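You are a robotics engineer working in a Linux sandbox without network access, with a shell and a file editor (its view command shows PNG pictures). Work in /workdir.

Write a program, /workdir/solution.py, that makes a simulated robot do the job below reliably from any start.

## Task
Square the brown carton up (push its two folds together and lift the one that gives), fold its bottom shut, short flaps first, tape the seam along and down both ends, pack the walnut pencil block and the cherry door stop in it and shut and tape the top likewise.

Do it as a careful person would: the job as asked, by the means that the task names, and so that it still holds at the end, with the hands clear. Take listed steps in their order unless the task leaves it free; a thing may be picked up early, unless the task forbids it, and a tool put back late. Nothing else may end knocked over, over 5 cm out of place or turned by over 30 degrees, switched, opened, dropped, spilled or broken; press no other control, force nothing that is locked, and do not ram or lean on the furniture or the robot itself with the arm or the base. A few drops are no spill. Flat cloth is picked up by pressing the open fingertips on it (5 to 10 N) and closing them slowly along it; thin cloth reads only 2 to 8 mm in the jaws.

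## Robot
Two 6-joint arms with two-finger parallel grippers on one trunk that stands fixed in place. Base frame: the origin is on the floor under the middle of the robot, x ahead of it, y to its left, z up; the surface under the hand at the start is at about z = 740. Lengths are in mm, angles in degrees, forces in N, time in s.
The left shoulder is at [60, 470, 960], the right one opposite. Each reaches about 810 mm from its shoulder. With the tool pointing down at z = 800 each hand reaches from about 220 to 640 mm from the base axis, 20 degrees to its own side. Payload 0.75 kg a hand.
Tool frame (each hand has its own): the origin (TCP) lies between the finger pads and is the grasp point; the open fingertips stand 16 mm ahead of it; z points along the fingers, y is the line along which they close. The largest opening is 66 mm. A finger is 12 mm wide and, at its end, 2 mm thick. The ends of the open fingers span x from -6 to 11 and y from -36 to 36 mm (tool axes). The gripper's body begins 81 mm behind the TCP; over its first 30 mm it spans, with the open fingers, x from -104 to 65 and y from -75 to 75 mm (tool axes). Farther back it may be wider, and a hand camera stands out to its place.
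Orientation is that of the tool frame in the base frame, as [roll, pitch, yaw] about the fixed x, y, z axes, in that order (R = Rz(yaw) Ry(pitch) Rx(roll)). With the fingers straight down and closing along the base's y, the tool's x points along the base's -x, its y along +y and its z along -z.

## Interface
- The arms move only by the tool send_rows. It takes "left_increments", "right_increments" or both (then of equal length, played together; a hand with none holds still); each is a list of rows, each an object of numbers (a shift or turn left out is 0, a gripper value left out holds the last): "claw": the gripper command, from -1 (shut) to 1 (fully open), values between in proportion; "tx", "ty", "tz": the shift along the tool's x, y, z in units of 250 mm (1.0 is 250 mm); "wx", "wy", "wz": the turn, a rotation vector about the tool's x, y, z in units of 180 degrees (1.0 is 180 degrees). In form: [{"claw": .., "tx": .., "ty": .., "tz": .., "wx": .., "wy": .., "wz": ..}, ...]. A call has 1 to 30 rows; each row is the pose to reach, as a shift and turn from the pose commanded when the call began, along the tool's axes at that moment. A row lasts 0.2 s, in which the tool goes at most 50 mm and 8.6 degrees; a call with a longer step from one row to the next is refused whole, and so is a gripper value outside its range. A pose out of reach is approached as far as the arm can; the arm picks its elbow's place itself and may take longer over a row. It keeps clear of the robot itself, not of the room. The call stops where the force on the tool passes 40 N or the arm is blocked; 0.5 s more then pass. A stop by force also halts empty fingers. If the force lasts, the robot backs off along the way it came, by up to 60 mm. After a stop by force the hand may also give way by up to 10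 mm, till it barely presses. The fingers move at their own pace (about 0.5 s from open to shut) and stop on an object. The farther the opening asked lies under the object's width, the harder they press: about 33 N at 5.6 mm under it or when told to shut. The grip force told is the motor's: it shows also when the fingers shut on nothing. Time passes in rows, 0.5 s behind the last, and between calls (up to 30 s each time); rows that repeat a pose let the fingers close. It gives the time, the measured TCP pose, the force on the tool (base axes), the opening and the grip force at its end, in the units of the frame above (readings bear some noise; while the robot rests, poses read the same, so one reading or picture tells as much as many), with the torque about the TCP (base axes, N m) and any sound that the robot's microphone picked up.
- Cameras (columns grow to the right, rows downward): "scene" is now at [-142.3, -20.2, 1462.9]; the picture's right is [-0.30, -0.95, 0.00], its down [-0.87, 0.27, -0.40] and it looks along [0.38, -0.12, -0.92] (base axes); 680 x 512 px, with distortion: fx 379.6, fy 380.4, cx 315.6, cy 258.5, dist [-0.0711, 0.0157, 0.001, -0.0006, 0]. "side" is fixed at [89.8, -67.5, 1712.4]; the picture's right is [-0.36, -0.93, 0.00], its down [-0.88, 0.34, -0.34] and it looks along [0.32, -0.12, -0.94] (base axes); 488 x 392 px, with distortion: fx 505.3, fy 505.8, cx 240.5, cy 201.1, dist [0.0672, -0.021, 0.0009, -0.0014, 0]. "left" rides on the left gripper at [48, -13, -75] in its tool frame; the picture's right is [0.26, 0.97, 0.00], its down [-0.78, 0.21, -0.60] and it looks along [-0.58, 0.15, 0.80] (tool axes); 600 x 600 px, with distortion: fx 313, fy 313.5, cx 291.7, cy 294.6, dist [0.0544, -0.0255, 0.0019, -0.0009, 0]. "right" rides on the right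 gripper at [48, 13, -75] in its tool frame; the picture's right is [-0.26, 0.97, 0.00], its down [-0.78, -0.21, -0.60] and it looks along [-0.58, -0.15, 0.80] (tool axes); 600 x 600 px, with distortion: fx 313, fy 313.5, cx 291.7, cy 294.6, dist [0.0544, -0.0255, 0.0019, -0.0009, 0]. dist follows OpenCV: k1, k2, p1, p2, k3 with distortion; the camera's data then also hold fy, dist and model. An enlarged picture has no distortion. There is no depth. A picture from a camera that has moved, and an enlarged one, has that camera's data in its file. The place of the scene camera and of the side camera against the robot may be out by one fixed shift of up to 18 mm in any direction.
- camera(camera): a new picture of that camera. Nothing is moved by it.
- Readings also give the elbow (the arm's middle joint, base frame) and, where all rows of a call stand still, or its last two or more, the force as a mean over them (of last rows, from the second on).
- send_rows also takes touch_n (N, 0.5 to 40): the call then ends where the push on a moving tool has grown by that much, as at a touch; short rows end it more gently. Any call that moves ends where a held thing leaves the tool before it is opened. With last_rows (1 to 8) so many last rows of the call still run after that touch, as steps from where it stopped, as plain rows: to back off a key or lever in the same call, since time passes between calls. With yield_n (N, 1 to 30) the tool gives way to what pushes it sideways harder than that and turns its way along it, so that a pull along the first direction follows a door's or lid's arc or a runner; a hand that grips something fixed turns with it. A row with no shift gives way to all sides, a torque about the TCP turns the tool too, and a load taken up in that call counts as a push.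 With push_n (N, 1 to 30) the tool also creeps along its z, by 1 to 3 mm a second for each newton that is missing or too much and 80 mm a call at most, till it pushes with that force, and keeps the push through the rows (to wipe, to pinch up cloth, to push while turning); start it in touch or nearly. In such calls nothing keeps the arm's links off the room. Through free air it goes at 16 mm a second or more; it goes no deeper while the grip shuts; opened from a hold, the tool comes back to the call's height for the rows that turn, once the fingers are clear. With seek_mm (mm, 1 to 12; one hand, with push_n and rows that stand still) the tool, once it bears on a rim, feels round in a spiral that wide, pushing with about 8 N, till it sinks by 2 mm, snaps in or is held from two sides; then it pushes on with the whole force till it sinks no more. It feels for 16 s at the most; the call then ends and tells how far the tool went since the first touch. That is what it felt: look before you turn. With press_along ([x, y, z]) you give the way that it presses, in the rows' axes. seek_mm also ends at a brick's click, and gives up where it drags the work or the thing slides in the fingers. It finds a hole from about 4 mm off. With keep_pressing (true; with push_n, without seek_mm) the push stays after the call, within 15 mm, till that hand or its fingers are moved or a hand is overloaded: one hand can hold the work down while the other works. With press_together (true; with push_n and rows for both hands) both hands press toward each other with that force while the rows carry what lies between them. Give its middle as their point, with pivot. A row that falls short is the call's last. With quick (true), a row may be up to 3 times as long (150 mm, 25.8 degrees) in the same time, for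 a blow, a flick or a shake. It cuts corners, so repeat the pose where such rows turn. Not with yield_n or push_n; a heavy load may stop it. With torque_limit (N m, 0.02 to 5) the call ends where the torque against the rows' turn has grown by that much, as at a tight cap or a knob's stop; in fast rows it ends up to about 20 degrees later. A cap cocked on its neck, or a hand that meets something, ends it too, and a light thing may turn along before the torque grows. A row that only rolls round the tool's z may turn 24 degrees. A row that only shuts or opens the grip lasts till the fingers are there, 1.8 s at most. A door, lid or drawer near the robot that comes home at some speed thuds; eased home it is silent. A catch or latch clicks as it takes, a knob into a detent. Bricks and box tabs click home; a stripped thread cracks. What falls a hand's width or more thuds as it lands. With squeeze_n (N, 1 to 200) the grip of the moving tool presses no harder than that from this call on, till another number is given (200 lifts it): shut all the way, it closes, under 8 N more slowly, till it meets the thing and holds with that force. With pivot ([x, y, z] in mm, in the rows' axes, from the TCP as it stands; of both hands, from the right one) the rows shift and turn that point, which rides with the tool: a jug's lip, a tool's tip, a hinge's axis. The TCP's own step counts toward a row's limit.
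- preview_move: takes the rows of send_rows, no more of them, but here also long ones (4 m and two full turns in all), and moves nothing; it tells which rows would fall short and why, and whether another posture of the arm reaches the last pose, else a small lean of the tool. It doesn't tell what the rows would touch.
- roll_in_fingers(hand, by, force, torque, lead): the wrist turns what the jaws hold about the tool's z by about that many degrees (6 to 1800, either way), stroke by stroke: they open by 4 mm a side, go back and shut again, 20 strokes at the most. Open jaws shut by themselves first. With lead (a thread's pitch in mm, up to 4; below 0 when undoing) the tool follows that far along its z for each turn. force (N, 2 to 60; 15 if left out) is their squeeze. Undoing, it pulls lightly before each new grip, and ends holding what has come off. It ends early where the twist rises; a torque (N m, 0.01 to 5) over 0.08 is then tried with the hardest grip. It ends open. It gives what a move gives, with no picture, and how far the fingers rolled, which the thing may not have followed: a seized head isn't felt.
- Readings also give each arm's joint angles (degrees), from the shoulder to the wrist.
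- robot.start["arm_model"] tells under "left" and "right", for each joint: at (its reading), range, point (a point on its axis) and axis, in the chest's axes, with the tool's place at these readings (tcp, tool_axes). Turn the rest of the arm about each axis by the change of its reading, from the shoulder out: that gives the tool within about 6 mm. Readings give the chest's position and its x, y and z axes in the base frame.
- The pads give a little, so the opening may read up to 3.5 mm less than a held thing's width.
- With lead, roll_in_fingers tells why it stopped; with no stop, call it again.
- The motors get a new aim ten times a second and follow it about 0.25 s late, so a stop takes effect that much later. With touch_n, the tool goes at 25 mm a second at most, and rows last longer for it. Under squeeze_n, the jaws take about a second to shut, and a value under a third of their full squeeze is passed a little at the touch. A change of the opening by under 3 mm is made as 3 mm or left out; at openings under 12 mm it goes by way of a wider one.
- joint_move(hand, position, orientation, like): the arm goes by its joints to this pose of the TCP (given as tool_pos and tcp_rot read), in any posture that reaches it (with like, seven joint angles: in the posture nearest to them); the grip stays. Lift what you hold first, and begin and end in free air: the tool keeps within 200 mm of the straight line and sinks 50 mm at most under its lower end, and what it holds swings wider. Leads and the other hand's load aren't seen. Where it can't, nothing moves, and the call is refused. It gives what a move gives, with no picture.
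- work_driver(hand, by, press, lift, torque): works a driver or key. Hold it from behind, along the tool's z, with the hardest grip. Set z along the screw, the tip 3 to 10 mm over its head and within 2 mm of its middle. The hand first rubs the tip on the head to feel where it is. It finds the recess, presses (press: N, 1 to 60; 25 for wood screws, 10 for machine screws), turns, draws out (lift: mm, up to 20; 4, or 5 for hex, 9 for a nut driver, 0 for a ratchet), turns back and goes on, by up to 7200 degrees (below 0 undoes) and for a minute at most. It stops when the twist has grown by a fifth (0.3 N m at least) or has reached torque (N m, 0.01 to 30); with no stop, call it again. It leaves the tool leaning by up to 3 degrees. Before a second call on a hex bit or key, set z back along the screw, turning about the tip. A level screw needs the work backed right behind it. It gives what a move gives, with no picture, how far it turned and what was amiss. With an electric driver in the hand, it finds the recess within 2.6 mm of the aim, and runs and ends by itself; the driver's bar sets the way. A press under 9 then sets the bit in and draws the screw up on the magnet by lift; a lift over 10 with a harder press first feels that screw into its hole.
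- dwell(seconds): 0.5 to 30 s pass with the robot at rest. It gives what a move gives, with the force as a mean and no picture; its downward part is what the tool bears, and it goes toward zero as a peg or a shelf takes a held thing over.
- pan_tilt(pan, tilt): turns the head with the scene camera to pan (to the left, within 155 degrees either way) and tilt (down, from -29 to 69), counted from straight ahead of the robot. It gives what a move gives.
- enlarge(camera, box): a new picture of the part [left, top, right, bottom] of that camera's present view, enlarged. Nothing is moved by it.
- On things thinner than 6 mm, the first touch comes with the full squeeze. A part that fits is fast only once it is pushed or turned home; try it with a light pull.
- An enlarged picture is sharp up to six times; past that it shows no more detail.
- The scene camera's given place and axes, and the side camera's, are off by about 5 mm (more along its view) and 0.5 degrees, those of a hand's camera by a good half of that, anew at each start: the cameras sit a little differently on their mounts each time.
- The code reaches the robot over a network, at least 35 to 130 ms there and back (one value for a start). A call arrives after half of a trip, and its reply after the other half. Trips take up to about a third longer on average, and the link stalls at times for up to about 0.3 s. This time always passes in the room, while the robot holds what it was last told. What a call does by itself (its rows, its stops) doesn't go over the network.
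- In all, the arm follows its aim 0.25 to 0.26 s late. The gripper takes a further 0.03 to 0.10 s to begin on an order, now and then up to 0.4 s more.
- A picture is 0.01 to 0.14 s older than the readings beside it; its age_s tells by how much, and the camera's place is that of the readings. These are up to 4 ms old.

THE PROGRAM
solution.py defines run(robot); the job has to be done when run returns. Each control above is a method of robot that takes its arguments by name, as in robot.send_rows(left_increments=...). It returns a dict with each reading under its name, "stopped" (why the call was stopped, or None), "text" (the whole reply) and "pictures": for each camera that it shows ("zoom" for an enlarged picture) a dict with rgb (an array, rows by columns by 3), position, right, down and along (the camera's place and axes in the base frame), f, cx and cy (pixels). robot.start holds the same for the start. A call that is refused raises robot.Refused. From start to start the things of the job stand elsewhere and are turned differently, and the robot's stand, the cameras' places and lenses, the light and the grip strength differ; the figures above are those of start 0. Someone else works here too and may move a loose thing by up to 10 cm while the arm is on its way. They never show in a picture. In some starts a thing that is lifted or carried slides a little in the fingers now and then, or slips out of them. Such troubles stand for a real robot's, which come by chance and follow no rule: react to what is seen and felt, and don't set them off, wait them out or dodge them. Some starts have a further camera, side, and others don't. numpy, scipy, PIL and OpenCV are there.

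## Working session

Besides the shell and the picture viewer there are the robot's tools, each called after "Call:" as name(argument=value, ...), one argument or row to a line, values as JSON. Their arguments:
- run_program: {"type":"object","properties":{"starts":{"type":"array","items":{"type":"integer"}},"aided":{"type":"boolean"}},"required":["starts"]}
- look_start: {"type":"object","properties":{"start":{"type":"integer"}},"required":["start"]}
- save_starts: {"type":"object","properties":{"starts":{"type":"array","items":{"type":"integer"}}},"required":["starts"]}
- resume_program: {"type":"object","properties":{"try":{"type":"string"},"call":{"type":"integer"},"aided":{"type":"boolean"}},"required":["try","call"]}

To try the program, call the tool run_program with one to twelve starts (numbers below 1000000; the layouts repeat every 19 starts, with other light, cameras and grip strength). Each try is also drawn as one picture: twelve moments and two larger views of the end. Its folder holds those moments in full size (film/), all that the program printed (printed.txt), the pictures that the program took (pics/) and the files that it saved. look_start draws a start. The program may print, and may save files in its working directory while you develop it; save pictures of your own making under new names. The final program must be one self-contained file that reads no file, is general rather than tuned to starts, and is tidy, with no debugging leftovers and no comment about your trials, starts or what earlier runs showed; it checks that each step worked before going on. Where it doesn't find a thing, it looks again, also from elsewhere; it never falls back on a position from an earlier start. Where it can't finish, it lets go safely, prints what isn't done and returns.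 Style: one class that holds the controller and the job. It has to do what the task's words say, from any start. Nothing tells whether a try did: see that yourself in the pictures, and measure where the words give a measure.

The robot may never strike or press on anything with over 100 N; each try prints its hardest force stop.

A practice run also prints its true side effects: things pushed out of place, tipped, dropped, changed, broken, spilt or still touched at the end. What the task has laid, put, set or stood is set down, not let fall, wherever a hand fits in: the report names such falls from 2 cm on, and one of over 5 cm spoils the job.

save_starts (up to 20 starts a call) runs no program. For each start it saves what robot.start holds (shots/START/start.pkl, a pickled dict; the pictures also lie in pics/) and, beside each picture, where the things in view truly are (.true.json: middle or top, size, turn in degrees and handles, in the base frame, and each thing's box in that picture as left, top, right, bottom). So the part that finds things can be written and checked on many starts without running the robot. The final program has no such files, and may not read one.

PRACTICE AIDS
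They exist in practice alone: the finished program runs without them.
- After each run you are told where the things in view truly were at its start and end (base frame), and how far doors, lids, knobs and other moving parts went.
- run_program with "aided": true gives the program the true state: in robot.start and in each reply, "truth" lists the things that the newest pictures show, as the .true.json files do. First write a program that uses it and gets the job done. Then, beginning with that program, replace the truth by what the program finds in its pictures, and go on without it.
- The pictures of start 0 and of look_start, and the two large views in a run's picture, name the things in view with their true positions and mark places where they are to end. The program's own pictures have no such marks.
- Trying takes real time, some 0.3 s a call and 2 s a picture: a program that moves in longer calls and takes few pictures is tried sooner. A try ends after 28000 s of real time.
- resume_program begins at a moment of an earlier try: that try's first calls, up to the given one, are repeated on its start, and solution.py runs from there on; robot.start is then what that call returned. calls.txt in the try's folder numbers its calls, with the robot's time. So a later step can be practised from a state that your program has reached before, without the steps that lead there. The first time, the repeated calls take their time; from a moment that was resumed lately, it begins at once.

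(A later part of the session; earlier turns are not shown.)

```bash
cd /workdir; cat src/p1.py src/p3.py
```

```text
"""Set up a flat carton, tape its bottom, pack two wooden things, then shut and tape its top.

Lengths are in mm and angles in degrees. A pose is a pair (position, rotation matrix) in the base frame.
The arms' readings are off by some degrees, so the arms and cameras are first calibrated on the flat
carton. From then on every step is planned from shape models that are fitted to the pictures.
"""
import functools
import itertools
import math
import re

import cv2
import numpy as np
from scipy.linalg import block_diag
from scipy.ndimage import gaussian_filter1d, maximum_filter1d
from scipy.spatial import ConvexHull
from scipy.spatial.transform import Rotation

# ---------------------------------------------------------------- geometry

AHEAD, LEFT, UP = np.eye(3)
LEVEL = np.array([1., 1., 0.])
TABLE = 740.


def sin(angle):
    return math.sin(math.radians(angle))


def cos(angle):
    return math.cos(math.radians(angle))


def wrap(angle, period=360):
    return (angle + period / 2) % period - period / 2


def norm(v):
    return np.linalg.norm(v, axis=-1)


def unit(v):
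    return np.asarray(v, float) / norm(v)


def ramp(value, zero, one):
    return np.clip((value - zero) / (one - zero), 0, 1)


def spin(vector):
    """The rotation matrix of a rotation vector."""
    return cv2.Rodrigues(np.radians(np.asarray(vector, float)))[0]


def turn_of(R):
    """The rotation vector of a rotation matrix."""
    return np.degrees(Rotation.from_matrix(R).as_rotvec())


def heading(v):
    return math.degrees(math.atan2(v[1], v[0]))


def toward(bearing):
    return np.array([cos(bearing), sin(bearing), 0.])


def frame(z, x):
    """The axes with this z, and with x as near to the given one as can be."""
    z = unit(z)
    x = unit(x - z * (x @ z))
    return np.column_stack([x, np.cross(z, x), z])


def pointing(bearing, dip, roll=0):
    """Tool axes with the fingers toward a bearing and below the level; at roll 0 the jaws are level."""
    ahead = toward(bearing)
    return frame(cos(dip) * ahead - sin(dip) * UP, -sin(dip) * ahead - cos(dip) * UP) @ spin(roll * UP)


def compose(a, b):
    return a[0] + a[1] @ b[0], a[1] @ b[1]


def invert(pose):
    return -pose[1].T @ pose[0], pose[1].T


def shifted(pose, offset):
    return pose[0] + offset, pose[1]


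def swung(pose, centre, turn):
    """The pose after a turn (a rotation vector) about a point."""
    R = spin(turn)
    return centre + R @ (pose[0] - centre), R @ pose[1]


def between(a, b, t):
    return a[0] + t * (b[0] - a[0]), a[1] @ spin(t * turn_of(a[1].T @ b[1]))


def block(x, y, z):
    """An axis-parallel box from its spans, as (middle, axes, half sizes)."""
    spans = np.array([x, y, z], float)
    return spans.mean(1), np.eye(3), np.abs(spans[:, 1] - spans[:, 0]) / 2


def placed(pose, boxes):
    return [compose(pose, box) + (box[2],) for box in boxes]


def skin(boxes, step=18):
    """Points on the faces of boxes."""
    points = []
    for middle, R, half in boxes:
        grid = np.stack(np.meshgrid(*[np.linspace(-1, 1, int(2 * h / step) + 2) for h in half]), -1).reshape(-1, 3)
        points.append(middle + (grid[np.abs(grid).max(1) == 1] * half) @ R.T)
    return np.vstack(points)


def distance(clouds, boxes, limit=60.):
    """For each cloud of points, its distance to the nearest box, up to a limit; below zero if it is in one."""
    clouds = np.asarray(clouds)
    least, low, high = np.full(len(clouds), limit), clouds.min(1), clouds.max(1)
    for middle, R, half in boxes:
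        extent = np.abs(R) @ half + limit
        near = ((low < middle + extent) & (high > middle - extent)).all(1)
        if near.any():
            out = np.abs((clouds[near] - middle) @ R) - half
            least[near] = np.minimum(least[near], (norm(np.maximum(out, 0)) + np.minimum(out.max(-1), 0)).min(1))
    return least


# ---------------------------------------------------------------- the robot's build

HANDS = ('left', 'right')
SHOULDER = {'left': np.array([60., 470., 960.]), 'right': np.array([60., -470., 960.])}
JOINT_SIGNS = {'left': np.array([-1., 1, 1, -1, 1, -1]), 'right': np.ones(6)}
JOINT_RANGE = np.array([[-175., -104, 24, -175, 4, -175], [175., 70, 178, 175, 126, 175]])
JOINT_STIFFNESS = np.array([95., 400, 200, 40, 90, 25])  # N m per radian
JOINT_LAG = np.array([[.13, 1.45, .35, .25, .2, .15], [-.13, -.35, -.45, -.25, -.2, -.25]])  # falling, rising
UPPER_ARM, FOREARM, WRIST = np.array([60., 0., 300.]), 300., 200.
FLANGE = np.array([[0., 0, 1], [0, 1, 0], [-1, 0, 0]])
FULL_OPENING = 66.
PADS = np.array([2.5, 0., 10.])  # what is held swings about this point
BASE_PLATE = block((-300, 185), (-800, 800), (780, 833))
TABLE_TOP = block((150, 1200), (-1200, 1200), (TABLE - 200, TABLE))
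# What the readings may be off by: for each arm its joints, its base, and its camera's place and axes; then the head's
ERROR_SIZES = np.array(([1, 1, 1, 3, 3, 3] + [6] * 3 + [3] * 3 + [.4] * 3) * 2 + [11] * 3 + [.5] * 3)
ERRORS_OF = {'left': slice(0, 15), 'right': slice(15, 30), 'scene': slice(30, 36)}


def forward(hand, joints):
    """The tool's pose, and a point on each joint's axis with the axis."""
    q = joints * JOINT_SIGNS[hand]
    waist = spin(q[0] * UP)
    elbow = SHOULDER[hand] + waist @ spin(q[1] * LEFT) @ UPPER_ARM
    forearm = waist @ spin((q[1] + q[2] - 90) * LEFT)
    wrist = elbow + FOREARM * forearm[:, 0]
    rolled = forearm @ spin(q[3] * AHEAD)
    palm = rolled @ spin(q[4] * LEFT) @ spin(q[5] * AHEAD)
    points = np.array([SHOULDER[hand], SHOULDER[hand], elbow, wrist, wrist, wrist])
    axes = np.array([UP, waist[:, 1], waist[:, 1], forearm[:, 0], rolled[:, 1], palm[:, 0]])
    return (wrist + WRIST * palm[:, 0], palm @ FLANGE), points, axes * JOINT_SIGNS[hand][:, None]


def inverse(hand, pose):
    """The joint angles for a tool pose, elbow up and wrist bent forward; None if it is too far."""
    x, y, z = pose[0] - WRIST * pose[1][:, 2] - SHOULDER[hand]
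    out, upper = math.hypot(x, y), norm(UPPER_ARM)
    span = math.hypot(out, z)
    if not 80 < span < upper + FOREARM - .5:
        return None
    lean = math.atan2(out, z) - math.acos((upper ** 2 + span ** 2 - FOREARM ** 2) / (2 * upper * span))
    shoulder = lean - math.atan2(UPPER_ARM[0], UPPER_ARM[2])
    elbow = (math.atan2(out - upper * math.sin(lean), z - upper * math.cos(lean)) - shoulder + 1) % math.tau - 1
    arm = np.degrees([math.atan2(y, x), shoulder, elbow])
    M = (spin(arm[0] * UP) @ spin((arm[1] + arm[2] - 90) * LEFT)).T @ pose[1] @ FLANGE.T
    wrist = np.degrees([math.atan2(M[1, 0], -M[2, 0]), math.acos(np.clip(M[0, 0], -1, 1)), math.atan2(M[0, 1], M[0, 2])])
    return np.r_[arm, wrist] * JOINT_SIGNS[hand]


def leeway(joints):
    """How far the joints are from the ends of their ranges; below zero beyond them."""
    return -99. if joints is None else min((joints - JOINT_RANGE[0]).min(), (JOINT_RANGE[1] - joints).min())


def hand_boxes(hand, opening):
    """The gripper in tool axes: fingers, slide, the two cameras and the wrist."""
    side = 1 if hand == 'right' else -1
    fingers = [block((-6 - 20 * f, 11 + 14 * f * f), (s * opening / 2, s * (opening / 2 + 2 + 20 * f)),
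                     (16 - 65 * f, 16 - 65 * f + 22)) for f in (1 / 3, 2 / 3, 1) for s in (1, -1)]
    links = block((-20, 20), (-opening / 2 - 30, opening / 2 + 30), (-76, -49))
    return fingers + [links, block((-20, 20), (-77, 77), (-100, -76)), block((-120, -65), (-25, 25), (-137, -93)),
                      block((40, 65), (side, 25 * side), (-98, -75)), block((-60, 30), (-25, 25), (-150, -100)),
                      block((-35, 30), (-28, 28), (-225, -150))]


@functools.lru_cache(None)
def hand_skin(hand, opening):
    return skin(hand_boxes(hand, opening))


def limb_boxes(points, axes):
    """The upper arm and the forearm."""
    return [((a + b) / 2, frame(b - a, axes[1]), np.array([30, 30, norm(b - a) / 2 + 15]))
            for a, b in ((points[1], points[2]), (points[2], points[3]))]


def tip_at(point, R, across=2.5, sideways=0.):
    """The tool pose that has the fingertips at a point; across picks a place on their width, -6 to 11."""
    return point - R @ [across, sideways, 16], R


def touching(point, normal, R):
    """The tool pose that has the fingertips' foremost edge at a point of a face."""
    return tip_at(point, R, -6 if R[:, 0] @ normal > 0 else 11)

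# ---------------------------------------------------------------- the controller and the job

PARKED = {'left': tip_at(np.array([330., 330., 1000.]), pointing(-40, 70)),
          'right': tip_at(np.array([330., -600., 1000.]), pointing(0, 85))}
CLEARANCE = 22.
# Where to search for each thing: the middle and usual yaw, how far from it, and the turns to try
SEARCH = {'leaflet': ((700, -150, -90), (200, 300), range(-36, 37, 6)),
          'carton': ((400, -180, -90), (240, 400), range(-72, 73, 6)),
          'tape gun': ((430, -500, 0), (240, 320), range(-80, 81, 8)),
          'pencil block': ((440, 20, 0), (200, 420), range(0, 180, 12)),
          'door stop': ((440, 20, 0), (200, 420), range(0, 360, 12))}
LEAST_MATCH = {'leaflet': .4, 'carton': .5, 'tape gun': .45, 'pencil block': .6, 'door stop': .55}
# Bearing, dip and roll of the hands for the calibration; they span the postures of the job
CALIBRATION_VIEWS = {'left': [(-70, 55, 0), (-80, 58, -85), (-105, 38, 0), (-70, 55, 70),
                              (-50, 75, 0), (-95, 30, -50), (-115, 55, 20), (-85, 42, 30)],
                     'right': [(0, 88, 0), (75, 55, 0), (90, 35, -80), (30, 50, 70),
                               (115, 55, 0), (50, 40, 0), (90, 70, -90), (65, 45, -90)]}
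# Along each item: where it balances, and the ends by which it is lowered into the carton
ITEMS = {'pencil block': (0., -39., 39.), 'door stop': (-30., -44.)}
ATTEMPTS = 4


class CartonPacker:
    """Moves the two arms, keeps track of the things, and does the job step by step."""

    def __init__(self, robot):
        self.robot, self.reading, self.sounds = robot, robot.start, ''
        self.errors, self.errors_cov = np.zeros(len(ERROR_SIZES)), np.diag(ERROR_SIZES ** 2)
        self.things, self.overview, self.taken_at = {}, None, {}
        self.gun_home, self.gun_out = None, False
        self.squared, self.taped, self.lifted, self.packed = False, set(), set(), set()
        self.opening = {hand: float(robot.start[hand + '_gripper_width']) for hand in HANDS}
        self.held = dict.fromkeys(HANDS)  # a thing's name and its pose in tool axes
        self.sent, self.goal, self.lean, self.trim, self.push = {}, {}, {}, {}, {}
        self.start_afresh()

    # ------------------------------------------------------------ readings

    def call(self, control, **arguments):
        reply = getattr(self.robot, control)(**arguments)
        if 'left_tool_pos' in reply:
            self.reading = reply
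        self.sounds += ' '.join(line for line in reply.get('text', '').splitlines() if line.startswith('heard'))
        for hand in HANDS:
            if self.held[hand]:
                name, pose = self.held[hand]
                self.things[name] = dict(self.things[name], pose=compose(self.pose(hand), pose))
        return reply

    def joints(self, hand):
        return np.delete(np.array(self.reading[hand + '_joint angles'], float), 2)

    def width(self, hand):
        return self.reading[hand + '_gripper_width']

    def read_pose(self, hand):
        R = Rotation.from_euler('xyz', self.reading[hand + '_tcp_rot'], degrees=True).as_matrix()
        return np.array(self.reading[hand + '_tool_pos'], float), R

    def arm(self, hand, joints, errors=None):
        """Where the tool and the joints truly are at these joint readings."""
        error = (self.errors if errors is None else errors)[ERRORS_OF[hand]]
        pose, points, axes = forward(hand, joints + error[:6])
        return shifted(pose, error[6:9]), points + error[6:9], axes

    def pose(self, hand):
        return self.arm(hand, self.joints(hand))[0]

    def joints_for(self, hand, pose):
        """The joint readings at which the tool truly has this pose; None if it is too far."""
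        error = self.errors[ERRORS_OF[hand]]
        joints = inverse(hand, shifted(pose, -error[6:9]))
        return None if joints is None else joints - error[:6]

    def start_afresh(self):
        """Take the present poses as the commanded ones, as the robot does at the start and after a stop."""
        for hand in HANDS:
            self.sent[hand], self.goal[hand] = self.read_pose(hand), self.joints(hand)
            self.lean[hand], self.trim[hand], self.push[hand] = np.zeros(6), np.zeros(6), np.zeros(3)

    def aim(self, hand):
        return self.arm(hand, self.goal[hand])[0]

    def holds(self, hand):
        return self.held[hand] and self.held[hand][0]

    def tip(self, hand, pose):
        """What a hand touches things with at this pose: its fingertips, or the tape gun's roller."""
        offset = compose(self.held[hand][1], (ROLLER, np.eye(3)))[0] if self.holds(hand) == 'tape gun' else 16 * UP
        return pose[0] + pose[1] @ offset

    def overshoot(self, hand):
        return self.tip(hand, self.pose(hand)) - self.tip(hand, self.aim(hand))

    # ------------------------------------------------------------ moving

    def commands(self, hand, track, push):
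        """The poses to command so that the soft, rubbing joints follow a track while the tool's push goes over
        to the given one."""
        poses, before = [], self.push[hand]
        for k, joints in enumerate(track):
            self.lean[hand] = np.clip(self.lean[hand] + (joints - self.goal[hand]) / .15, -1, 1)
            self.goal[hand], self.push[hand] = joints, before + (push - before) * (k + 1) / len(track)
            pose, points, axes = self.arm(hand, joints)
            falling, rising = JOINT_LAG.copy()
            falling[1] *= ((points[2] + 1.5 * points[3] - 2.5 * points[0]) @ np.cross(axes[1], UP)) / 1000
            lag = falling + (rising - falling) * (self.lean[hand] + 1) / 2
            torques = np.cross(axes, self.tip(hand, pose) - points) @ self.push[hand] / 1000
            order = joints - lag + self.trim[hand] + np.degrees(torques / JOINT_STIFFNESS)
            poses.append(forward(hand, np.clip(order, JOINT_RANGE[0] - [0, 0, 6, 0, 0, 0], JOINT_RANGE[1]))[0])
        return poses

    def follow(self, tracks, push=None, opening=None):
        """Play joint tracks of one or both hands. push and opening are given by hand; both last beyond the call."""
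        count, push = max(map(len, tracks.values())), dict(self.push, **push or {})
        self.opening.update(opening or {})
        self.play({hand: self.commands(hand, track + track[-1:] * (count - len(track)), push[hand]) for hand, track in tracks.items()})

    def play(self, orders):
        """Command lists of poses, by hand, in rows that are short enough."""
        rows = [{hand: self.sent[hand] for hand in orders}]
        for poses in zip(*orders.values()):
            legs = {hand: (rows[-1][hand], pose) for hand, pose in zip(orders, poses)}
            parts = max(self.steps(*leg, 45, 8) for leg in legs.values())
            rows += [{hand: between(*leg, (k + 1) / parts) for hand, leg in legs.items()} for k in range(parts)]
        for first in range(1, len(rows), 30):
            batch = rows[first:first + 30]
            stopped = self.call('send_rows', **{hand + '_increments': self.increments(hand, [row[hand] for row in batch])
                                                for hand in orders})['stopped']
            freed = re.search(r'row (\d+) \((\w+) hand\): the held thing left', stopped or '')
            if freed and self.opening[freed[2]]:  # open fingers were only wedged apart
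                rest = {hand: [row.get(hand, self.sent[hand]) for row in rows[first + int(freed[1]) - 1:]] for hand in HANDS}
                self.sent = {hand: self.read_pose(hand) for hand in HANDS}
                return self.play(rest)
            if stopped:
                self.start_afresh()
                raise RuntimeError('a move was stopped: ' + stopped)
            self.sent.update(batch[-1])

    def increments(self, hand, poses):
        rows, claw = [], 2 * self.opening[hand] / FULL_OPENING - 1
        for pose in poses:
            shift, R = compose(invert(self.sent[hand]), pose)
            values = np.r_[shift / 250, turn_of(R) / 180, np.clip(claw, -1, 1)].tolist()
            rows.append(dict(zip(('tx', 'ty', 'tz', 'wx', 'wy', 'wz', 'claw'), values)))
        return rows

    @staticmethod
    def steps(a, b, length, angle):
        return max(1, math.ceil(norm(b[0] - a[0]) / length), math.ceil(norm(turn_of(a[1].T @ b[1])) / angle))

    def tracks(self, ways, step):
        """Joint tracks along straight lines through each hand's poses, in step with each other; None if a hand
        can't follow its way."""
        tracks = {hand: [] for hand in ways}
        for k in range(max(map(len, ways.values())) - 1):
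            legs = {hand: way[k:k + 2] for hand, way in ways.items() if k + 1 < len(way)}
            count = max(self.steps(*leg, step, min(6, step / 2)) for leg in legs.values())
            for hand, leg in legs.items():
                tracks[hand] += [self.joints_for(hand, between(*leg, (j + 1) / count)) for j in range(count)]
        for track in tracks.values():
            if min(map(leeway, track)) < -1.5 or np.abs(np.diff(track, axis=0)).max(initial=0) > 60:
                return None
        return tracks

    def move(self, step=12, push=None, opening=None, **ways):
        """Move hands in straight lines to a pose, or through a list of poses; step is the way of a row."""
        ways = {hand: [self.aim(hand)] + (way if isinstance(way, list) else [way]) for hand, way in ways.items()}
        tracks = self.tracks(ways, step)
        if not tracks:
            raise RuntimeError('a move is out of reach')
        self.follow(tracks, push, opening)

    def nudge(self, step=12, push=None, **offsets):
        self.move(step, push, **{hand: shifted(self.aim(hand), offset) for hand, offset in offsets.items()})

    def bear(self, **pushes):
        """Change the force with which hands press, where they are."""
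        self.follow({hand: [self.goal[hand]] * 3 for hand in pushes}, push=pushes)

    def grip(self, **openings):
        self.follow({hand: [self.goal[hand]] * 3 for hand in openings}, opening=openings)

    def press(self, **pushes):
        """Press on what the hands are at, and move their aims to where it truly is; tells by how much, by hand."""
        self.bear(**pushes)
        moved = dict.fromkeys(pushes, np.zeros(3))
        for _ in range(4):
            offsets = {hand: unit(push) * (unit(push) @ self.overshoot(hand)) for hand, push in pushes.items()}
            if max(map(norm, offsets.values())) < 2:
                return moved
            self.nudge(4, **offsets)
            moved = {hand: moved[hand] + offsets[hand] for hand in pushes}
        raise RuntimeError('a hand found nothing to press on')

    def relax(self, step=12, opening=None, **ways):
        """Stop pressing, and then move away."""
        self.follow({hand: [self.goal[hand]] * 2 for hand in ways}, push=dict.fromkeys(ways, np.zeros(3)), opening=opening)
        self.move(step, **ways)

    def grasp(self, hand, least, most):
        self.grip(**{hand: 0.})
        if not least < self.width(hand) < most:
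            raise RuntimeError('the %s hand missed its hold' % hand)

    def check_hold(self, hand):
        if self.width(hand) < 12:
            raise RuntimeError('the %s has slipped out of the hand' % self.holds(hand))

    def settle(self, *hands):
        """In free air: take out what the joints still fall short of their goal."""
        for _ in range(3):
            off = [hand for hand in hands if self.steps(self.pose(hand), self.aim(hand), 1.5, .7) > 1]
            if not off:
                return
            for hand in off:
                short = self.goal[hand] - self.joints(hand)
                lean = np.where(np.abs(short) > .12, np.sign(short), self.lean[hand])
                self.trim[hand] = np.clip(self.trim[hand] + short * np.where(lean == self.lean[hand], 1, .3), -4, 4)
                self.lean[hand] = lean
            self.follow({hand: [self.goal[hand]] for hand in off})

    # ------------------------------------------------------------ keeping clear

    def arm_boxes(self, hand):
        pose, points, axes = self.arm(hand, self.joints(hand))
        return placed(pose, hand_boxes(hand, self.width(hand))) + limb_boxes(points, axes)

    def thing_boxes(self, *spared):
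        """The room that the things take. Spare things by name, and the carton's bodies by number."""
        return [box for name, thing in self.things.items() if name not in spared
                for k, box in enumerate(boxes_of(thing)) if name != 'carton' or k not in spared]

    def obstacles(self, hand, spared=()):
        """What a hand must keep clear of. Until the things are found, that is all the room they might take."""
        spared += (self.holds(hand),)
        boxes = [BASE_PLATE] + self.thing_boxes(*spared)
        boxes += [] if 'table' in spared else [TABLE_TOP]
        boxes += [] if 'arm' in spared else self.arm_boxes(HANDS[hand == 'left'])
        if 'leaflet' not in self.things:
            boxes += [block((150, 900), (-900, 900), (TABLE, 840)), block((660, 900), (-550, 250), (TABLE, 1010))]
        return boxes

    def clearances(self, hand, track, boxes, opening=None):
        """How near the hand, what it holds and the forearm come to the boxes at each point of a track."""
        points = hand_skin(hand, round(self.opening[hand] if opening is None else opening))
        if self.held[hand]:
            name, pose = self.held[hand]
            points = np.vstack([points, skin(boxes_of(dict(self.things[name], pose=pose)))])
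        arms = [self.arm(hand, joints) for joints in track]
        forearms = [np.linspace(arm[1][2], arm[1][3], 12) for arm in arms]
        return np.minimum(distance([points @ R.T + p for (p, R), _, _ in arms], boxes), distance(forearms, boxes, 100.) - 36)

    def ease(self, hand, way, spared=(), opening=None):
        """How well a hand can play a list of poses: 1 with room to spare in joints and space, 0 or less if not at all."""
        tracks = self.tracks({hand: way[:1] + way}, 35)
        if not tracks:
            return -1.
        track = np.array(tracks[hand])
        room = self.clearances(hand, track, self.obstacles(hand, spared), opening).min()
        return min(1., min(map(leeway, track)) / 10, (track[:, 4].min() - 6) / 14, (room - 2) / 16)

    def choose(self, hand, ways, spared=(), opening=None):
        """The first of the ways that a hand plays with ease, else the easiest; None if it can play none."""
        best, chosen = 0., None
        for way in ways:
            ease = self.ease(hand, way, spared, opening)
            if ease > best + .05 * bool(chosen):
                best, chosen = ease, way
            if best > .94:
                break
        return chosen

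    def detours(self, hand, start, end):
        """Lists of joint readings to go by: none at first, then ever bolder ones, back from and above both ends."""
        yield []
        rng = np.random.default_rng(0)
        for boldness in np.linspace(.3, 1.5, 400):
            vias = []
            for joints in (start, end):
                pose = self.arm(hand, joints)[0]
                offset = rng.uniform(0, 180) * UP - rng.uniform(0, 120) * pose[1][:, 2] + rng.normal(0, 50, 3) * LEVEL
                via = self.joints_for(hand, shifted(pose, boldness * offset))
                if leeway(via) > 0 and rng.random() < .8:
                    vias.append(via)
            yield vias

    def free_track(self, hand, stops, boxes, opening, step):
        """The joint track through these readings if it keeps clear, else None. Near its ends less room will do."""
        track = stops[:1]
        for a, b in zip(stops, stops[1:]):
            track += list(np.linspace(a, b, 3 + int(norm((b - a) * [10, 10, 8, 6, 6, 5]) / step))[1:])
        gone = np.r_[0, np.cumsum(norm(np.diff([self.arm(hand, joints)[0][0] for joints in track], axis=0)))]
        room = self.clearances(hand, track, boxes, opening)
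        needed = np.minimum(max(room[0], 0) + .15 * gone, max(room[-1], 0) + .15 * (gone[-1] - gone)) - 3
        return track if (room >= np.minimum(needed, CLEARANCE))[1:-1].all() else None

    def travel(self, hand, pose, opening=None, exact=True):
        """Go to a pose through free air, around whatever is in the way."""
        start, end = self.goal[hand], self.joints_for(hand, pose)
        if leeway(end) < 0:
            raise RuntimeError('the %s hand cannot reach' % hand)
        boxes, opening = self.obstacles(hand), self.opening[hand] if opening is None else opening
        for vias in self.detours(hand, start, end):
            track = self.free_track(hand, [start] + vias + [end], boxes, opening, 28)
            if track and self.free_track(hand, [start] + vias + [end], boxes, opening, 7):
                break
        else:
            raise RuntimeError('the %s hand finds no free way' % hand)
        self.trim[hand], self.push[hand] = np.zeros(6), np.zeros(3)
        closing = [start] * 2 * (opening < self.opening[hand] - 10)
        self.follow({hand: closing + track[1:-1] + [(track[-2] + 2 * end) / 3, end]}, opening={hand: opening})
        if exact:
            self.settle(hand)

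    def park(self, *hands):
        for hand in hands or HANDS:
            if norm(self.aim(hand)[0] - PARKED[hand][0]) > 40:
                self.travel(hand, PARKED[hand], exact=False)
```

```bash
cd /workdir; cat src/p4.py src/p5.py
```

```text
    # ------------------------------------------------------------ looking

    def view(self, camera, thing=None):
        """Take a picture. The scene camera's is enlarged around the thing, if one is given."""
        if camera == 'scene' and thing:
            pixels = project(self.overview['lens'], self.camera_pose(self.overview), np.vstack(corners_of(thing)))
            size = np.array(self.overview['log'].shape[1::-1])
            half = size * np.clip(((np.ptp(pixels, axis=0) + 50) / size).max(), 1 / 5, 1) / 2
            centre = np.clip((pixels.min(0) + pixels.max(0)) / 2, half, size - half)
            box = np.rint(np.r_[centre - half, centre + half]).astype(int).tolist()
            picture = self.call('enlarge', camera=camera, box=box)['pictures']['zoom']
        else:
            picture = self.call('camera', camera=camera)['pictures'][camera]
        U, _, V = np.linalg.svd(np.column_stack([picture['right'], picture['down'], picture['along']]))
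        lens = (picture['f'], picture.get('fy', picture['f']), picture['cx'], picture['cy'], *picture.get('dist', [0] * 4)[:4])
        view = dict(camera=camera, log=log_colours(picture['rgb']), lens=lens, pose=(np.array(picture['position']), U @ V))
        view['screens'] = [BASE_PLATE] + self.thing_boxes(*[thing['name']] if thing else SEARCH)
        for hand in HANDS:
            view['screens'] += self.arm_boxes(hand)[:6 if hand == camera else None]
        if camera in HANDS:
            view['joints'] = self.joints(camera)
            view['pose'] = compose(invert(forward(camera, view['joints'])[0]), view['pose'])
            return view
        if not thing:
            self.overview = dict(view, cast=self.colour_cast(view))
        return dict(view, log=view['log'] - self.overview['cast'])

    def colour_cast(self, view):
        """How the head's picture differs from the usual in brightness and colour, told by the robot's grey base plate."""
        plate = np.array(list(itertools.product((60, 100, 140), range(-250, 251, 50), [833.])))
        colours = sample(view['log'], project(view['lens'], self.camera_pose(view), plate)[None])[0]
        return (np.median(colours, axis=0) - (4.27, 0, 0)).astype(np.float32)

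    def camera_pose(self, view, errors=None):
        errors = self.errors if errors is None else errors
        error = errors[ERRORS_OF[view['camera']]][-6:]
        pose = view['pose'][0] + error[:3], spin(error[3:]) @ view['pose'][1]
        return pose if view['camera'] == 'scene' else compose(self.arm(view['camera'], view['joints'], errors)[0], pose)

    def fitted(self, views, thing, spread):
        """The thing as it best fits the pictures, and how well. spread tells how it may differ from the guess."""
        views = [dict(view, seen_from=self.camera_pose(view)) for view in views]
        spread = np.diag(spread) if np.ndim(spread) == 1 else spread
        result = fit(views, lambda x, view: (varied(thing, x), view['seen_from']), np.zeros(len(spread)), spread)
        return varied(thing, result['x']), result['match']

    @staticmethod
    def slack(thing, shift=7., turn=3., lift=1., tilt=.3, folds=.3, flaps=.5):
        """A spread for a fit. flaps counts for the carton's upper flaps, if it stands."""
        spread = [shift, shift, lift, tilt, tilt, turn]
        if thing['name'] == 'carton':
            top_up = thing['pose'][1][2, 1]
            spread += [folds] + [flaps if top_up < .7 else .5] * 4 + [flaps if top_up > -.7 else .5] * 4
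        return np.array(spread)

    def flaps_swept(self, views, carton):
        """Try each upper flap through its whole range; their edges are too faint to guide the fit of the whole."""
        def merit(guess):
            probes = [probe(view, lambda x, v: (guess, self.camera_pose(v)), np.zeros(1), np.zeros((1, 1))) for view in views]
            return sum((polish([p], np.zeros(1), 1.5)[2] - .4).sum() for p in probes if p)

        for side in ('near', 'far', 'left', 'right'):
            flap = mouth(carton)[side]
            if side in HANDS and mouth(carton)['far']['angle'] > 60:  # it is covered
                continue
            angles = np.arange(-24, 126 if side in HANDS else 94, 3.)
            if side == 'near':  # from the head it looks the same on both sides of 50 degrees
                angles = angles[(angles > 50) == (flap['angle'] > 50)]
            best = max(angles, key=lambda angle: merit(bent(carton, {flap['index']: angle})) - abs(angle - flap['angle']) / 25)
            carton = bent(carton, {flap['index']: best})
        return carton

    def see(self, name, cameras=('scene',), resting=True, **slack):
        """Look at a thing where it is expected, and note how it is; tells whether it was there."""
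        guess = grounded(self.things[name]) if resting else self.things[name]
        views = [self.view(camera, guess) for camera in cameras]
        thing, match = self.fitted(views, guess, self.slack(guess, **slack))
        if slack.get('flaps', 0) > 5 and abs(thing['pose'][1][2, 1]) > .7 and match > .25:
            thing, match = self.fitted(views, self.flaps_swept(views, thing), self.slack(thing, 1., .5, .5, .1, .5, 1.5))
        if match >= LEAST_MATCH[name]:
            self.things[name] = thing
        return match >= LEAST_MATCH[name]

    def search(self, guesses, reach, turns, view, **slack):
        """Search a picture for a thing around guesses of it; tells whether it was found."""
        name, slack = guesses[0]['name'], dict(slack, shift=9., turn=5., lift=2.)
        view = dict(view, screens=view['screens'] + self.thing_boxes(name))
        tried = [self.fitted([view], place, self.slack(place, **slack)) for guess in guesses
                 for place in likely_places(view, self.camera_pose(view), guess, reach, turns)]
        thing, match = max(tried, key=lambda found: found[1])
        if match >= LEAST_MATCH[name]:
            self.things[name] = thing
        return match >= LEAST_MATCH[name]

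    def guesses_of(self, name):
        """How a known thing may now lie, apart from a shift and a turn: the carton may have sprung or rolled."""
        thing = grounded(self.things[name])
        if name != 'carton':
            return [thing]
        if not self.squared:
            return [thing] + [bent(thing, {0: shear}) for shear in (FLAT, 20, 40, 60, 80, 100)]
        return [grounded(dict(thing, pose=swung(thing['pose'], middle_of(thing), roll * thing['pose'][1][:, 0]))) for roll in (0, 90, -90)]

    def find(self, name, **slack):
        """Find a thing that rests on the table: where it was, near there, anywhere, and with the arms out of the way."""
        for attempt in range(3):
            known, (place, reach, turns) = name in self.things, SEARCH[name]
            if known and self.see(name, **slack):
                return self.things[name]
            view = self.view('scene')
            if not known:
                self.search([lying(name, *place)], reach, turns, view, **slack)
            elif not self.search(self.guesses_of(name), (150, 150), range(-48, 49, 8), view, **slack) and name != 'carton':
                self.search(ways_to_lie(name, *place), reach, range(0, 360, 12), view, **slack)
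            if name in self.things and self.see(name, **slack):
                return self.things[name]
            self.stand_aside(attempt)
        raise RuntimeError('the %s is not to be seen' % name)

    def stand_aside(self, attempt):
        """Take the free hands out of the head's view, to another place each time."""
        for hand in HANDS:
            if not self.held[hand] and not self.push[hand].any():
                self.travel(hand, shifted(PARKED[hand], attempt * (np.sign(SHOULDER[hand][1]) * 110 * LEFT + 40 * UP)), exact=False)

    def still_there(self, name, tolerance=5., **slack):
        """Look again just before touching a thing; fail if it was moved meanwhile."""
        before = self.things[name]
        if not self.see(name, **slack) or self.steps(before['pose'], self.things[name]['pose'], tolerance, tolerance) > 1:
            raise RuntimeError('the %s is no longer where it was' % name)

    def calibrate(self, count):
        """Find the errors of the arms' readings and of the cameras from views of the flat carton."""
        carton, size = self.find('carton'), len(self.errors)
        views = [self.view('scene', carton)]
        for hand in HANDS:
            for bearing, dip, roll in CALIBRATION_VIEWS[hand][:count]:
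                R, side = pointing(bearing, dip, roll), np.sign(SHOULDER[hand][1])
                way = self.choose(hand, ([tip_at(middle_of(carton) + side * aside * LEFT - far * R[:, 2], R)]
                                         for aside in (40, 110, 180) for far in (150, 200, 260, 330)
                                         if far * sin(dip) > 105), opening=FULL_OPENING)
                if way:
                    self.travel(hand, way[0], FULL_OPENING, exact=False)
                    views.append(self.view(hand, carton))
            self.park(hand)
            self.still_there('carton', 2.5)

        def model(x, view):
            camera, wobble = self.camera_pose(view, x[:size]), x[size + 15:]
            return varied(carton, x[size:size + 15]), (camera[0] + wobble[:3], spin(wobble[3:]) @ camera[1])

        start = np.r_[self.errors, np.zeros(21)]
        prior = block_diag(np.linalg.cholesky(self.errors_cov), np.diag(self.slack(carton, 25., 2., 0., 0., .2, 0.)), np.zeros((6, 6)))
        x, cov, good = start, prior @ prior.T, []
        for view in views:
            sizes, modes = np.linalg.eigh(cov[:-6, :-6])
            spread = block_diag(modes * np.sqrt(np.where(sizes > 1e-6, sizes, 0)), np.diag([1.] * 3 + [.2] * 3))
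            result = fit([view], model, np.r_[x[:-6], np.zeros(6)], spread, 3)
            if result['match'] > LEAST_MATCH['carton']:
                x, cov = result['x'], result['cov']
                good.append(view)
        if min(sum(view['camera'] == hand for view in good) for hand in HANDS) < count // 2 - 1:
            raise RuntimeError('too few good views of the carton')
        self.errors, self.errors_cov = x[:size], cov[:size, :size]
        self.things['carton'] = varied(carton, x[size:size + 15])


    # ------------------------------------------------------------ squaring the carton

    def survey(self):
        self.call('pan_tilt', pan=-12, tilt=52)
        self.park()
        self.view('scene')
        for name in SEARCH:
            self.find(name)

    def expect(self, angles):
        self.things['carton'] = bent(self.things['carton'], angles)

    def fold_way(self, hand, carton):
        """A hand's poses above, beside and at its fold of the flat carton, with its tips on the table."""
        along, floor = carton['pose'][1][:, 0], carton['pose'][0] * LEVEL + TABLE * UP
        if hand == 'left':
            out = -along
            poses = [tip_at(floor - (LONG + 3) * along, pointing(heading(along) + skew, 52, roll))
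                     for skew in (10, -10, 28, -28, 42) for roll in (-90, 90)]
        else:
            out = along
            poses = [tip_at(floor + (LONG + 2 * SHORT + 3 + 17 * sin(dip) * .65) * along, pointing(heading(along) + 160, dip), 11)
                     for dip in (56, 66)]
        return self.choose(hand, ([shifted(pose, 12 * out + 35 * UP), shifted(pose, 12 * out), pose] for pose in poses),
                           ('carton', 'table', 'arm'), 0)

    def squaring_place(self):
        """The pose of the flat carton that leaves the most room for the hands, and for leaning it over."""
        best, chosen = 0., None
        for x, y in sorted(itertools.product((370, 395, 420), range(-235, 0, 15)), key=lambda at: math.dist(at, (395, -100))):
            flat = lying('carton', x, y, -90)
            merit = distance([skin(boxes_of(bent(flat, {0: shear}))) for shear in (FLAT, 145)], self.thing_boxes('carton')).min() / 25
            for hand in HANDS:
                way = merit > best + .1 and self.fold_way(hand, flat)
                merit = min(merit, self.ease(hand, way, ('carton', 'table', 'arm'), 0)) if way else 0.
            if merit > best + .1:
                best, chosen = merit, flat['pose']
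        if not chosen:
            raise RuntimeError('there is no room to square the carton')
        return chosen

    def sliding_route(self, carton, goal):
        """The poses by which the flat carton slides to a goal, well clear of the other things."""
        middle, others = middle_of(carton), self.thing_boxes('carton')
        turn, shift = turn_of(goal[1] @ carton['pose'][1].T), middle_of(dict(carton, pose=goal)) - middle
        cloud = (skin(boxes_of(carton), 25) - carton['pose'][0]) @ carton['pose'][1]
        routes = [[shifted(swung(carton['pose'], middle, turned * turn), shift * [ahead, aside, 0])
                   for ahead, aside, turned in np.vstack([np.linspace((0, 0, 0), via, 5), np.linspace(via, (1, 1, 1), 5)[1:]])]
                  for via in itertools.product((.5, 0, 1), repeat=3)]
        return max(routes, key=lambda route: np.round(np.log(np.maximum(
            distance([cloud @ R.T + p for p, R in route], others, 30.), 1)).sum()))

    def drag(self, goal):
        """Slide the flat carton under the shut fingertips; with the right hand alone if the left can't reach it."""
        carton = self.things['carton']

        def way(hand, route, along):
            tips = [(p + along * R[:, 0]) * LEVEL + (TABLE + 3 * CARD) * UP for p, R in route]
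            tips = [tips[0] + 45 * UP] + tips + [tips[-1] + 45 * UP]
            return self.choose(hand, ([tip_at(tip, pointing(-np.sign(SHOULDER[hand][1]) * bearing, dip), 11) for tip in tips]
                                      for dip in (62, 50, 40) for bearing in (70, 50, 90)), ('carton', 'table', 'arm'), 0)

        route = self.sliding_route(carton, goal)
        ways = {'left': way('left', route, -60), 'right': way('right', route, 155)}
        if not all(ways.values()):
            shift = middle_of(dict(carton, pose=goal)) - middle_of(carton)
            ways = {'right': way('right', self.sliding_route(carton, shifted(carton['pose'], shift)), SHORT)}
        if not all(ways.values()):
            raise RuntimeError('the carton is out of reach')
        for hand in ways:
            self.travel(hand, ways[hand][0], 0)
        self.still_there('carton', 8)
        self.move(10, **{hand: ways[hand][1] for hand in ways})
        felt = self.press(**dict.fromkeys(ways, -11 * UP))
        self.move(12, **{hand: [shifted(pose, felt[hand]) for pose in ways[hand][2:-1]] for hand in ways})
        self.things['carton'] = dict(carton, pose=(goal if len(ways) > 1 else shifted(carton['pose'], shift)))
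        self.relax(**{hand: ways[hand][-1] for hand in ways})
        self.park()

    def bring_near(self):
        """Bring the flat carton to where both hands reach its folds."""
        for name in SEARCH:
            self.find(name)
        goal = self.squaring_place()
        for _ in range(4):
            if self.steps(self.find('carton', shift=12., turn=6.)['pose'], goal, 15, 5) == 1:
                return
            self.drag(goal)
        raise RuntimeError('the carton does not slide into place')

    def pop_open(self):
        """Push the flat carton's folds together and lift the one that gives."""
        if self.find('carton', folds=12.)['bends'][0] > 12:
            return
        along, ways = self.things['carton']['pose'][1][:, 0], {hand: self.fold_way(hand, self.things['carton']) for hand in HANDS}
        if not all(ways.values()):
            raise RuntimeError('the folds are out of reach')
        for hand in HANDS:
            self.travel(hand, ways[hand][0], 0)
        self.still_there('carton', 4)
        self.move(8, **{hand: ways[hand][1] for hand in HANDS})
        self.press(left=-7 * UP, right=-7 * UP)
        floor = {hand: self.tip(hand, self.pose(hand))[2] for hand in HANDS}

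        def skimming(hand, height, share):
            place, R = between(*ways[hand][1:], share)
            return place * LEVEL + (self.aim(hand)[0][2] + .8 * (floor[hand] + height - self.tip(hand, self.pose(hand))[2])) * UP, R

        for heights in ((1.5, 1.5), (1.5, 3.5), (3.5, .5)):
            self.relax(4, **{hand: shifted(self.aim(hand), 4 * UP) for hand in HANDS})
            for share in (0, .2, .4, 1):
                self.move(4, **{hand: skimming(hand, height, share) for hand, height in zip(HANDS, heights)})
            start = self.aim('right')
            for force, lift in ((12, 0), (18, 9), (24, 17), (26, 26)):
                push = force * unit(360 * along + lift * UP)
                self.move(3, {'left': push, 'right': -push}, left=self.aim('left'), right=shifted(start, lift * UP))
            self.expect({0: 10})
            if self.see('carton', folds=8.) and self.things['carton']['bends'][0] > 6:
                break
            self.expect({0: FLAT})
            self.move(3, {'left': 8 * along, 'right': -8 * along}, left=self.aim('left'), right=start)
        else:
            raise RuntimeError('no fold of the carton gives')

        def lifted(shear):
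            return shifted(start, 2 * SHORT * ((cos(shear) - 1) * along + sin(shear) * UP) - 3 * UP)

        for shear, force in ((25, 15), (38, 9), (52, 5), (66, 2)):
            self.move(8, {'left': force * along, 'right': -force * along}, left=self.aim('left'), right=lifted(shear))
        self.bear(left=0 * along)
        self.relax(8, right=[lifted(shear) for shear in (55, 45, 35, 25)] + [shifted(lifted(22), 25 * along + up * UP) for up in (0, 70)])
        self.expect({0: 28})

    def lean_over(self, seconds):
        """Take the lying carton's upper right fold between the right hand's open fingers, and hold its walls
        leaning the other way for a while, so that the folds take a set."""
        carton, peak = self.things['carton'], 134.
        (origin, R), shear = carton['pose'], carton['bends'][0]
        along, braced = R[:, 0], shear < 70

        def at(angle, above=0., back=0., axes=None):
            axes = way[0][1] if axes is None else axes
            inset = 17 + min(9, (13.6 * cos(angle) - CARD) / sin(angle)) - back
            tip = origin + (LONG + 2 * SHORT * cos(angle) - inset) * along + (2 * SHORT * sin(angle) + CARD + above) * UP
            return tip_at(tip, axes, sideways=12 * np.sign(axes[2, 1]))

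        way = self.choose('right', ([at(shear, 45, 50, axes)] + [at(angle, 0, 0, axes) for angle in np.linspace(shear, peak, 5)]
                                    for skew in (170, 155, 185) for roll in (-90, 90)
                                    for axes in [pointing(heading(along) + skew, 45, roll)]), ('carton', 'arm'), 24)
        brace = braced and self.fold_way('left', carton)
        if not way or brace is None:
            raise RuntimeError('the walls are out of reach')
        if braced and self.steps(self.aim('left'), brace[2], 12, 60) > 1:
            self.travel('left', brace[0], 0)
            self.move(6, left=[shifted(pose, 3 * UP) for pose in brace[1:]])
        self.travel('right', way[0], 24)
        self.still_there('carton')
        self.move(10, right=at(shear, 6, 40))
        self.settle('right')
        self.move(6, right=[at(shear, 6, 12), at(shear)])
        for angle, force in ((shear + 10, 10), (55, 7), (72, 6), (88, 5)) if braced else ():
            push = force * unit(2 * (LONG + SHORT * cos(angle)) * along + 2 * SHORT * sin(angle) * UP)
            self.move(6, {'left': push * LEVEL, 'right': -push}, left=self.aim('left'), right=at(max(angle, shear + 10)))
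        self.bear(right=-3 * along - 20 * UP)
        self.expect({0: 90})
        if braced:
            self.relax(20, left=[shifted(self.aim('left'), up * UP - out * along) for out, up in ((12, 10), (50, 110))])
            self.park('left')
        self.move(6, {'right': -12 * UP}, right=[at(98), at(106)])
        self.move(8, {'right': -5 * UP}, right=[at(angle) for angle in np.linspace(106, peak, 5)[1:]])
        self.call('dwell', seconds=seconds)
        self.move(8, {'right': 0 * UP}, right=[at(angle, up, up) for angle, up in zip(np.linspace(peak, 90, 5), (0, 4, 8, 12, 20))])
        self.move(15, right=at(90, 60, 60))

    def square(self):
        """Bend the opened carton's folds until it stays square."""
        for attempt in range(7):
            shear = self.find('carton', folds=12., shift=12.)['bends'][0]
            if shear > 89 - attempt:
                self.squared = True
                return self.park()
            self.lean_over(float(np.clip((90 - shear) / 2, 1, 4 + attempt)))
        raise RuntimeError('the carton does not stay square')

    # ------------------------------------------------------------ turning the carton

    def free_spot(self, wanted, radius, *spared):
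        """The place on the table nearest to the wanted one that has so much room around it."""
        shifts = np.array([(x, y, 0) for x in range(-40, 41, 10) for y in range(-100, 101, 10)])
        room = distance((wanted + shifts)[:, None] + np.outer([TABLE + 15, TABLE + 35], UP), self.thing_boxes(*spared), radius)
        return wanted + shifts[np.argmin(norm(shifts * [1.5, 1, 0]) - 6 * room)]

    def standing_place(self):
        return self.free_spot(np.array([395., -150., 0.]), 160., 'carton')

    def stand_up(self):
        """Pinch the lying carton's upper near flap, lift it till it hangs, and set it down with that mouth up."""
        carton = self.find('carton', folds=2.)
        if abs(carton['pose'][1][2, 1]) > .7:
            return
        ahead = unit(carton['pose'][1][:, 1] * np.sign(carton['pose'][1][0, 1]) * LEVEL)
        left, corners = np.cross(UP, ahead), np.vstack(corners_of(carton))
        grip = max((pose[0] for pose in part_poses(carton)[4:]), key=lambda hinge: hinge @ (UP - ahead)) - 42 * ahead
        depth, axes = ((corners - grip) @ ahead).max(), frame(cos(22) * ahead + sin(22) * left, -left)
        upright = spin(-heading(ahead) * UP) @ spin(90 * left)
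        end = (self.standing_place() + upright @ (grip - middle_of(carton))) * LEVEL + (TABLE + depth) * UP

        def at(tilt, share, height):
            return tip_at((grip + share * (end - grip)) * LEVEL + height * UP, spin(-share * heading(ahead) * UP) @ spin(tilt * left) @ axes)

        start = at(22, 0, grip[2] - 6)
        self.travel('right', shifted(start, 6 * UP - 65 * ahead), FULL_OPENING)
        self.still_there('carton')
        self.move(12, right=start)
        self.move(4, opening={'right': 0.}, right=at(22, 0, grip[2] + 10))
        self.grasp('right', .8, 8)
        self.move(14, right=[at(tilt, share, TABLE + 14 + depth * sin(tilt) + 156 * cos(tilt))
                             for tilt, share in ((22, 0), (35, .25), (50, .5), (70, .8), (90, 1))])
        self.move(5, right=at(90, 1, end[2] - 2))
        self.things['carton'] = dict(carton, pose=(end + upright @ (carton['pose'][0] - grip), upright @ carton['pose'][1]))
        self.grip(right=40.)
        self.nudge(15, right=-75 * self.aim('right')[1][:, 2])
        self.park()
        if abs(self.find('carton', shift=15., turn=6., folds=4.)['pose'][1][2, 1]) < .7:
            raise RuntimeError('the carton does not stand')

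    def swivel(self, bearing, place):
        """Turn and shift the shut carton on the table, stroke by stroke, between the two hands' shut fingertips."""
        for _ in range(7):
            carton = self.find('carton', shift=12., turn=8.)
            middle, now = middle_of(carton), heading(carton['pose'][1][:, 0])
            left_over, shift = wrap(bearing - now - 60) + 60, (place - middle) * LEVEL
            if abs(left_over) < 6 and norm(shift) < 20:
                return self.park()
            strokes = [(start, np.clip(start + 1.15 * left_over, least, most), (LONG, SHORT)[k % 2] + CARD)
                       for least, most in ((45, 152), (55, 142), (55, 130)) for k in range(4) for start in [(now + 90 * k) % 360] if 35 < start < 160]
            for start, end, half in sorted(strokes, key=lambda s: .05 * abs(s[0] - 100) - (s[1] - s[0]) * np.sign(left_over)):
                def at(hand, dip, share, gap, height):
                    angle, side = start + share * (end - start), np.sign(SHOULDER[hand][1])
                    axes = pointing(-72 + .45 * (angle - 108) if hand == 'left' else 50 + .55 * (angle - 50), dip)
                    return tip_at(middle + share * shift + side * (half + gap) * toward(angle) + height * UP, axes, -6)

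                stages = [(0, 24, 70), (0, 20, 8), *((share, 0, 8) for share in np.linspace(0, 1, 9)), (1, 20, 8), (1, 30, 80)]
                ways = {hand: self.choose(hand, ([at(hand, dip, *stage) for stage in stages] for dip in dips), ('carton', 'arm'), 0)
                        for hand, dips in zip(HANDS, ((49, 54, 59), (42, 48)))}
                if all(ways.values()):
                    break
            else:
                raise RuntimeError('the carton cannot be turned here')
            for hand in HANDS:
                self.travel(hand, ways[hand][0], 0)
            self.still_there('carton', 8)
            self.move(12, **{hand: ways[hand][1:3] for hand in HANDS})
            self.bear(left=-7 * toward(start), right=7 * toward(start))
            for first, push in ((3, 7 * toward((start + end) / 2)), (7, 7 * toward(end))):
                self.move(8, {'left': -push, 'right': push}, **{hand: ways[hand][first:first + 4] for hand in HANDS})
            self.things['carton'] = dict(carton, pose=shifted(swung(carton['pose'], middle, .87 * (end - start) * UP), shift))
            self.relax(15, **{hand: ways[hand][-2:] for hand in HANDS})
        raise RuntimeError('the carton does not turn')

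    def roll_over(self):
        """Lift the carton between the shut fingertips, beside the tape, and lay it on its side with its mouth to the robot."""
        carton = self.find('carton', shift=12., turn=6.)
        if carton['pose'][1][2, 1] > -.7:
            return
        middle, flaps = middle_of(carton), mouth(carton)
        left, end = flaps['left']['out'], self.standing_place() + (TABLE + SHORT + CARD) * UP
        top = (middle + end) / 2 * LEVEL + (TABLE + 165) * UP
        stages = [(middle + share * (top - middle), tilt) for share, tilt in ((0, 0), (.5, 0), (.6, 8), (.8, 18), (1, 35), (1, 55))]
        stages += [(top + share * (end - top), tilt) for share, tilt in ((.2, 70), (.45, 82), (.6, 90), (1, 90))]

        def at(hand, axes, place, tilt, gap=0.):
            out, turn = np.sign(SHOULDER[hand][1]) * left, spin(tilt * left)
            point = place + (LONG + CARD + gap) * out + 48 * turn @ flaps['near']['out']
            return touching(point, out, turn @ axes)

        def carried(place, tilt):
            return dict(carton, pose=shifted(swung(carton['pose'], middle, tilt * left), place - middle))

        # The fingertips only hold if they meet the walls nearly square
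        slants = [size * (cos(dip) * flaps['far']['out'] - sin(dip) * UP) for size in (.27, .34) for dip in (45, 30, 60)]
        ways = {hand: self.choose(hand, ([at(hand, axes, middle + 30 * UP, 0, 35), at(hand, axes, middle, 0, 20)]
                                         + [at(hand, axes, *stage) for stage in stages]
                                         + [at(hand, axes, end, 90, 22), at(hand, axes, end + 50 * UP, 90, 40)]
                                         for slant in slants for roll in (0, 180, 40, -40, 140, -140)
                                         for axes in [frame(slant - np.sign(SHOULDER[hand][1]) * left, slant) @ spin(roll * UP)]),
                                  ('carton', 'arm'), 0) for hand in HANDS}
        if not all(ways.values()):
            raise RuntimeError('the carton cannot be rolled over here')
        for hand in HANDS:
            self.travel(hand, ways[hand][0], 0)
        self.still_there('carton')
        self.move(10, **{hand: ways[hand][1:3] for hand in HANDS})
        self.bear(left=-17 * left, right=17 * left)
        self.move(8, **{hand: ways[hand][3] for hand in HANDS})
        self.things['carton'] = carried(*stages[1])
        if not self.see('carton', resting=False, lift=10., tilt=3.) or middle_of(self.things['carton'])[2] < middle[2] + 8:
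            self.move(8, **{hand: ways[hand][2] for hand in HANDS})
            self.things['carton'] = carton
            raise RuntimeError('the carton does not come up')
        self.move(10, **{hand: ways[hand][4:-2] for hand in HANDS})
        self.things['carton'] = carried(end, 90)
        self.relax(10, **{hand: ways[hand][-2:] for hand in HANDS})
        self.park()
        if self.find('carton', shift=15., turn=6.)['pose'][1][2, 1] < -.7:
            raise RuntimeError('the carton did not roll over')
```

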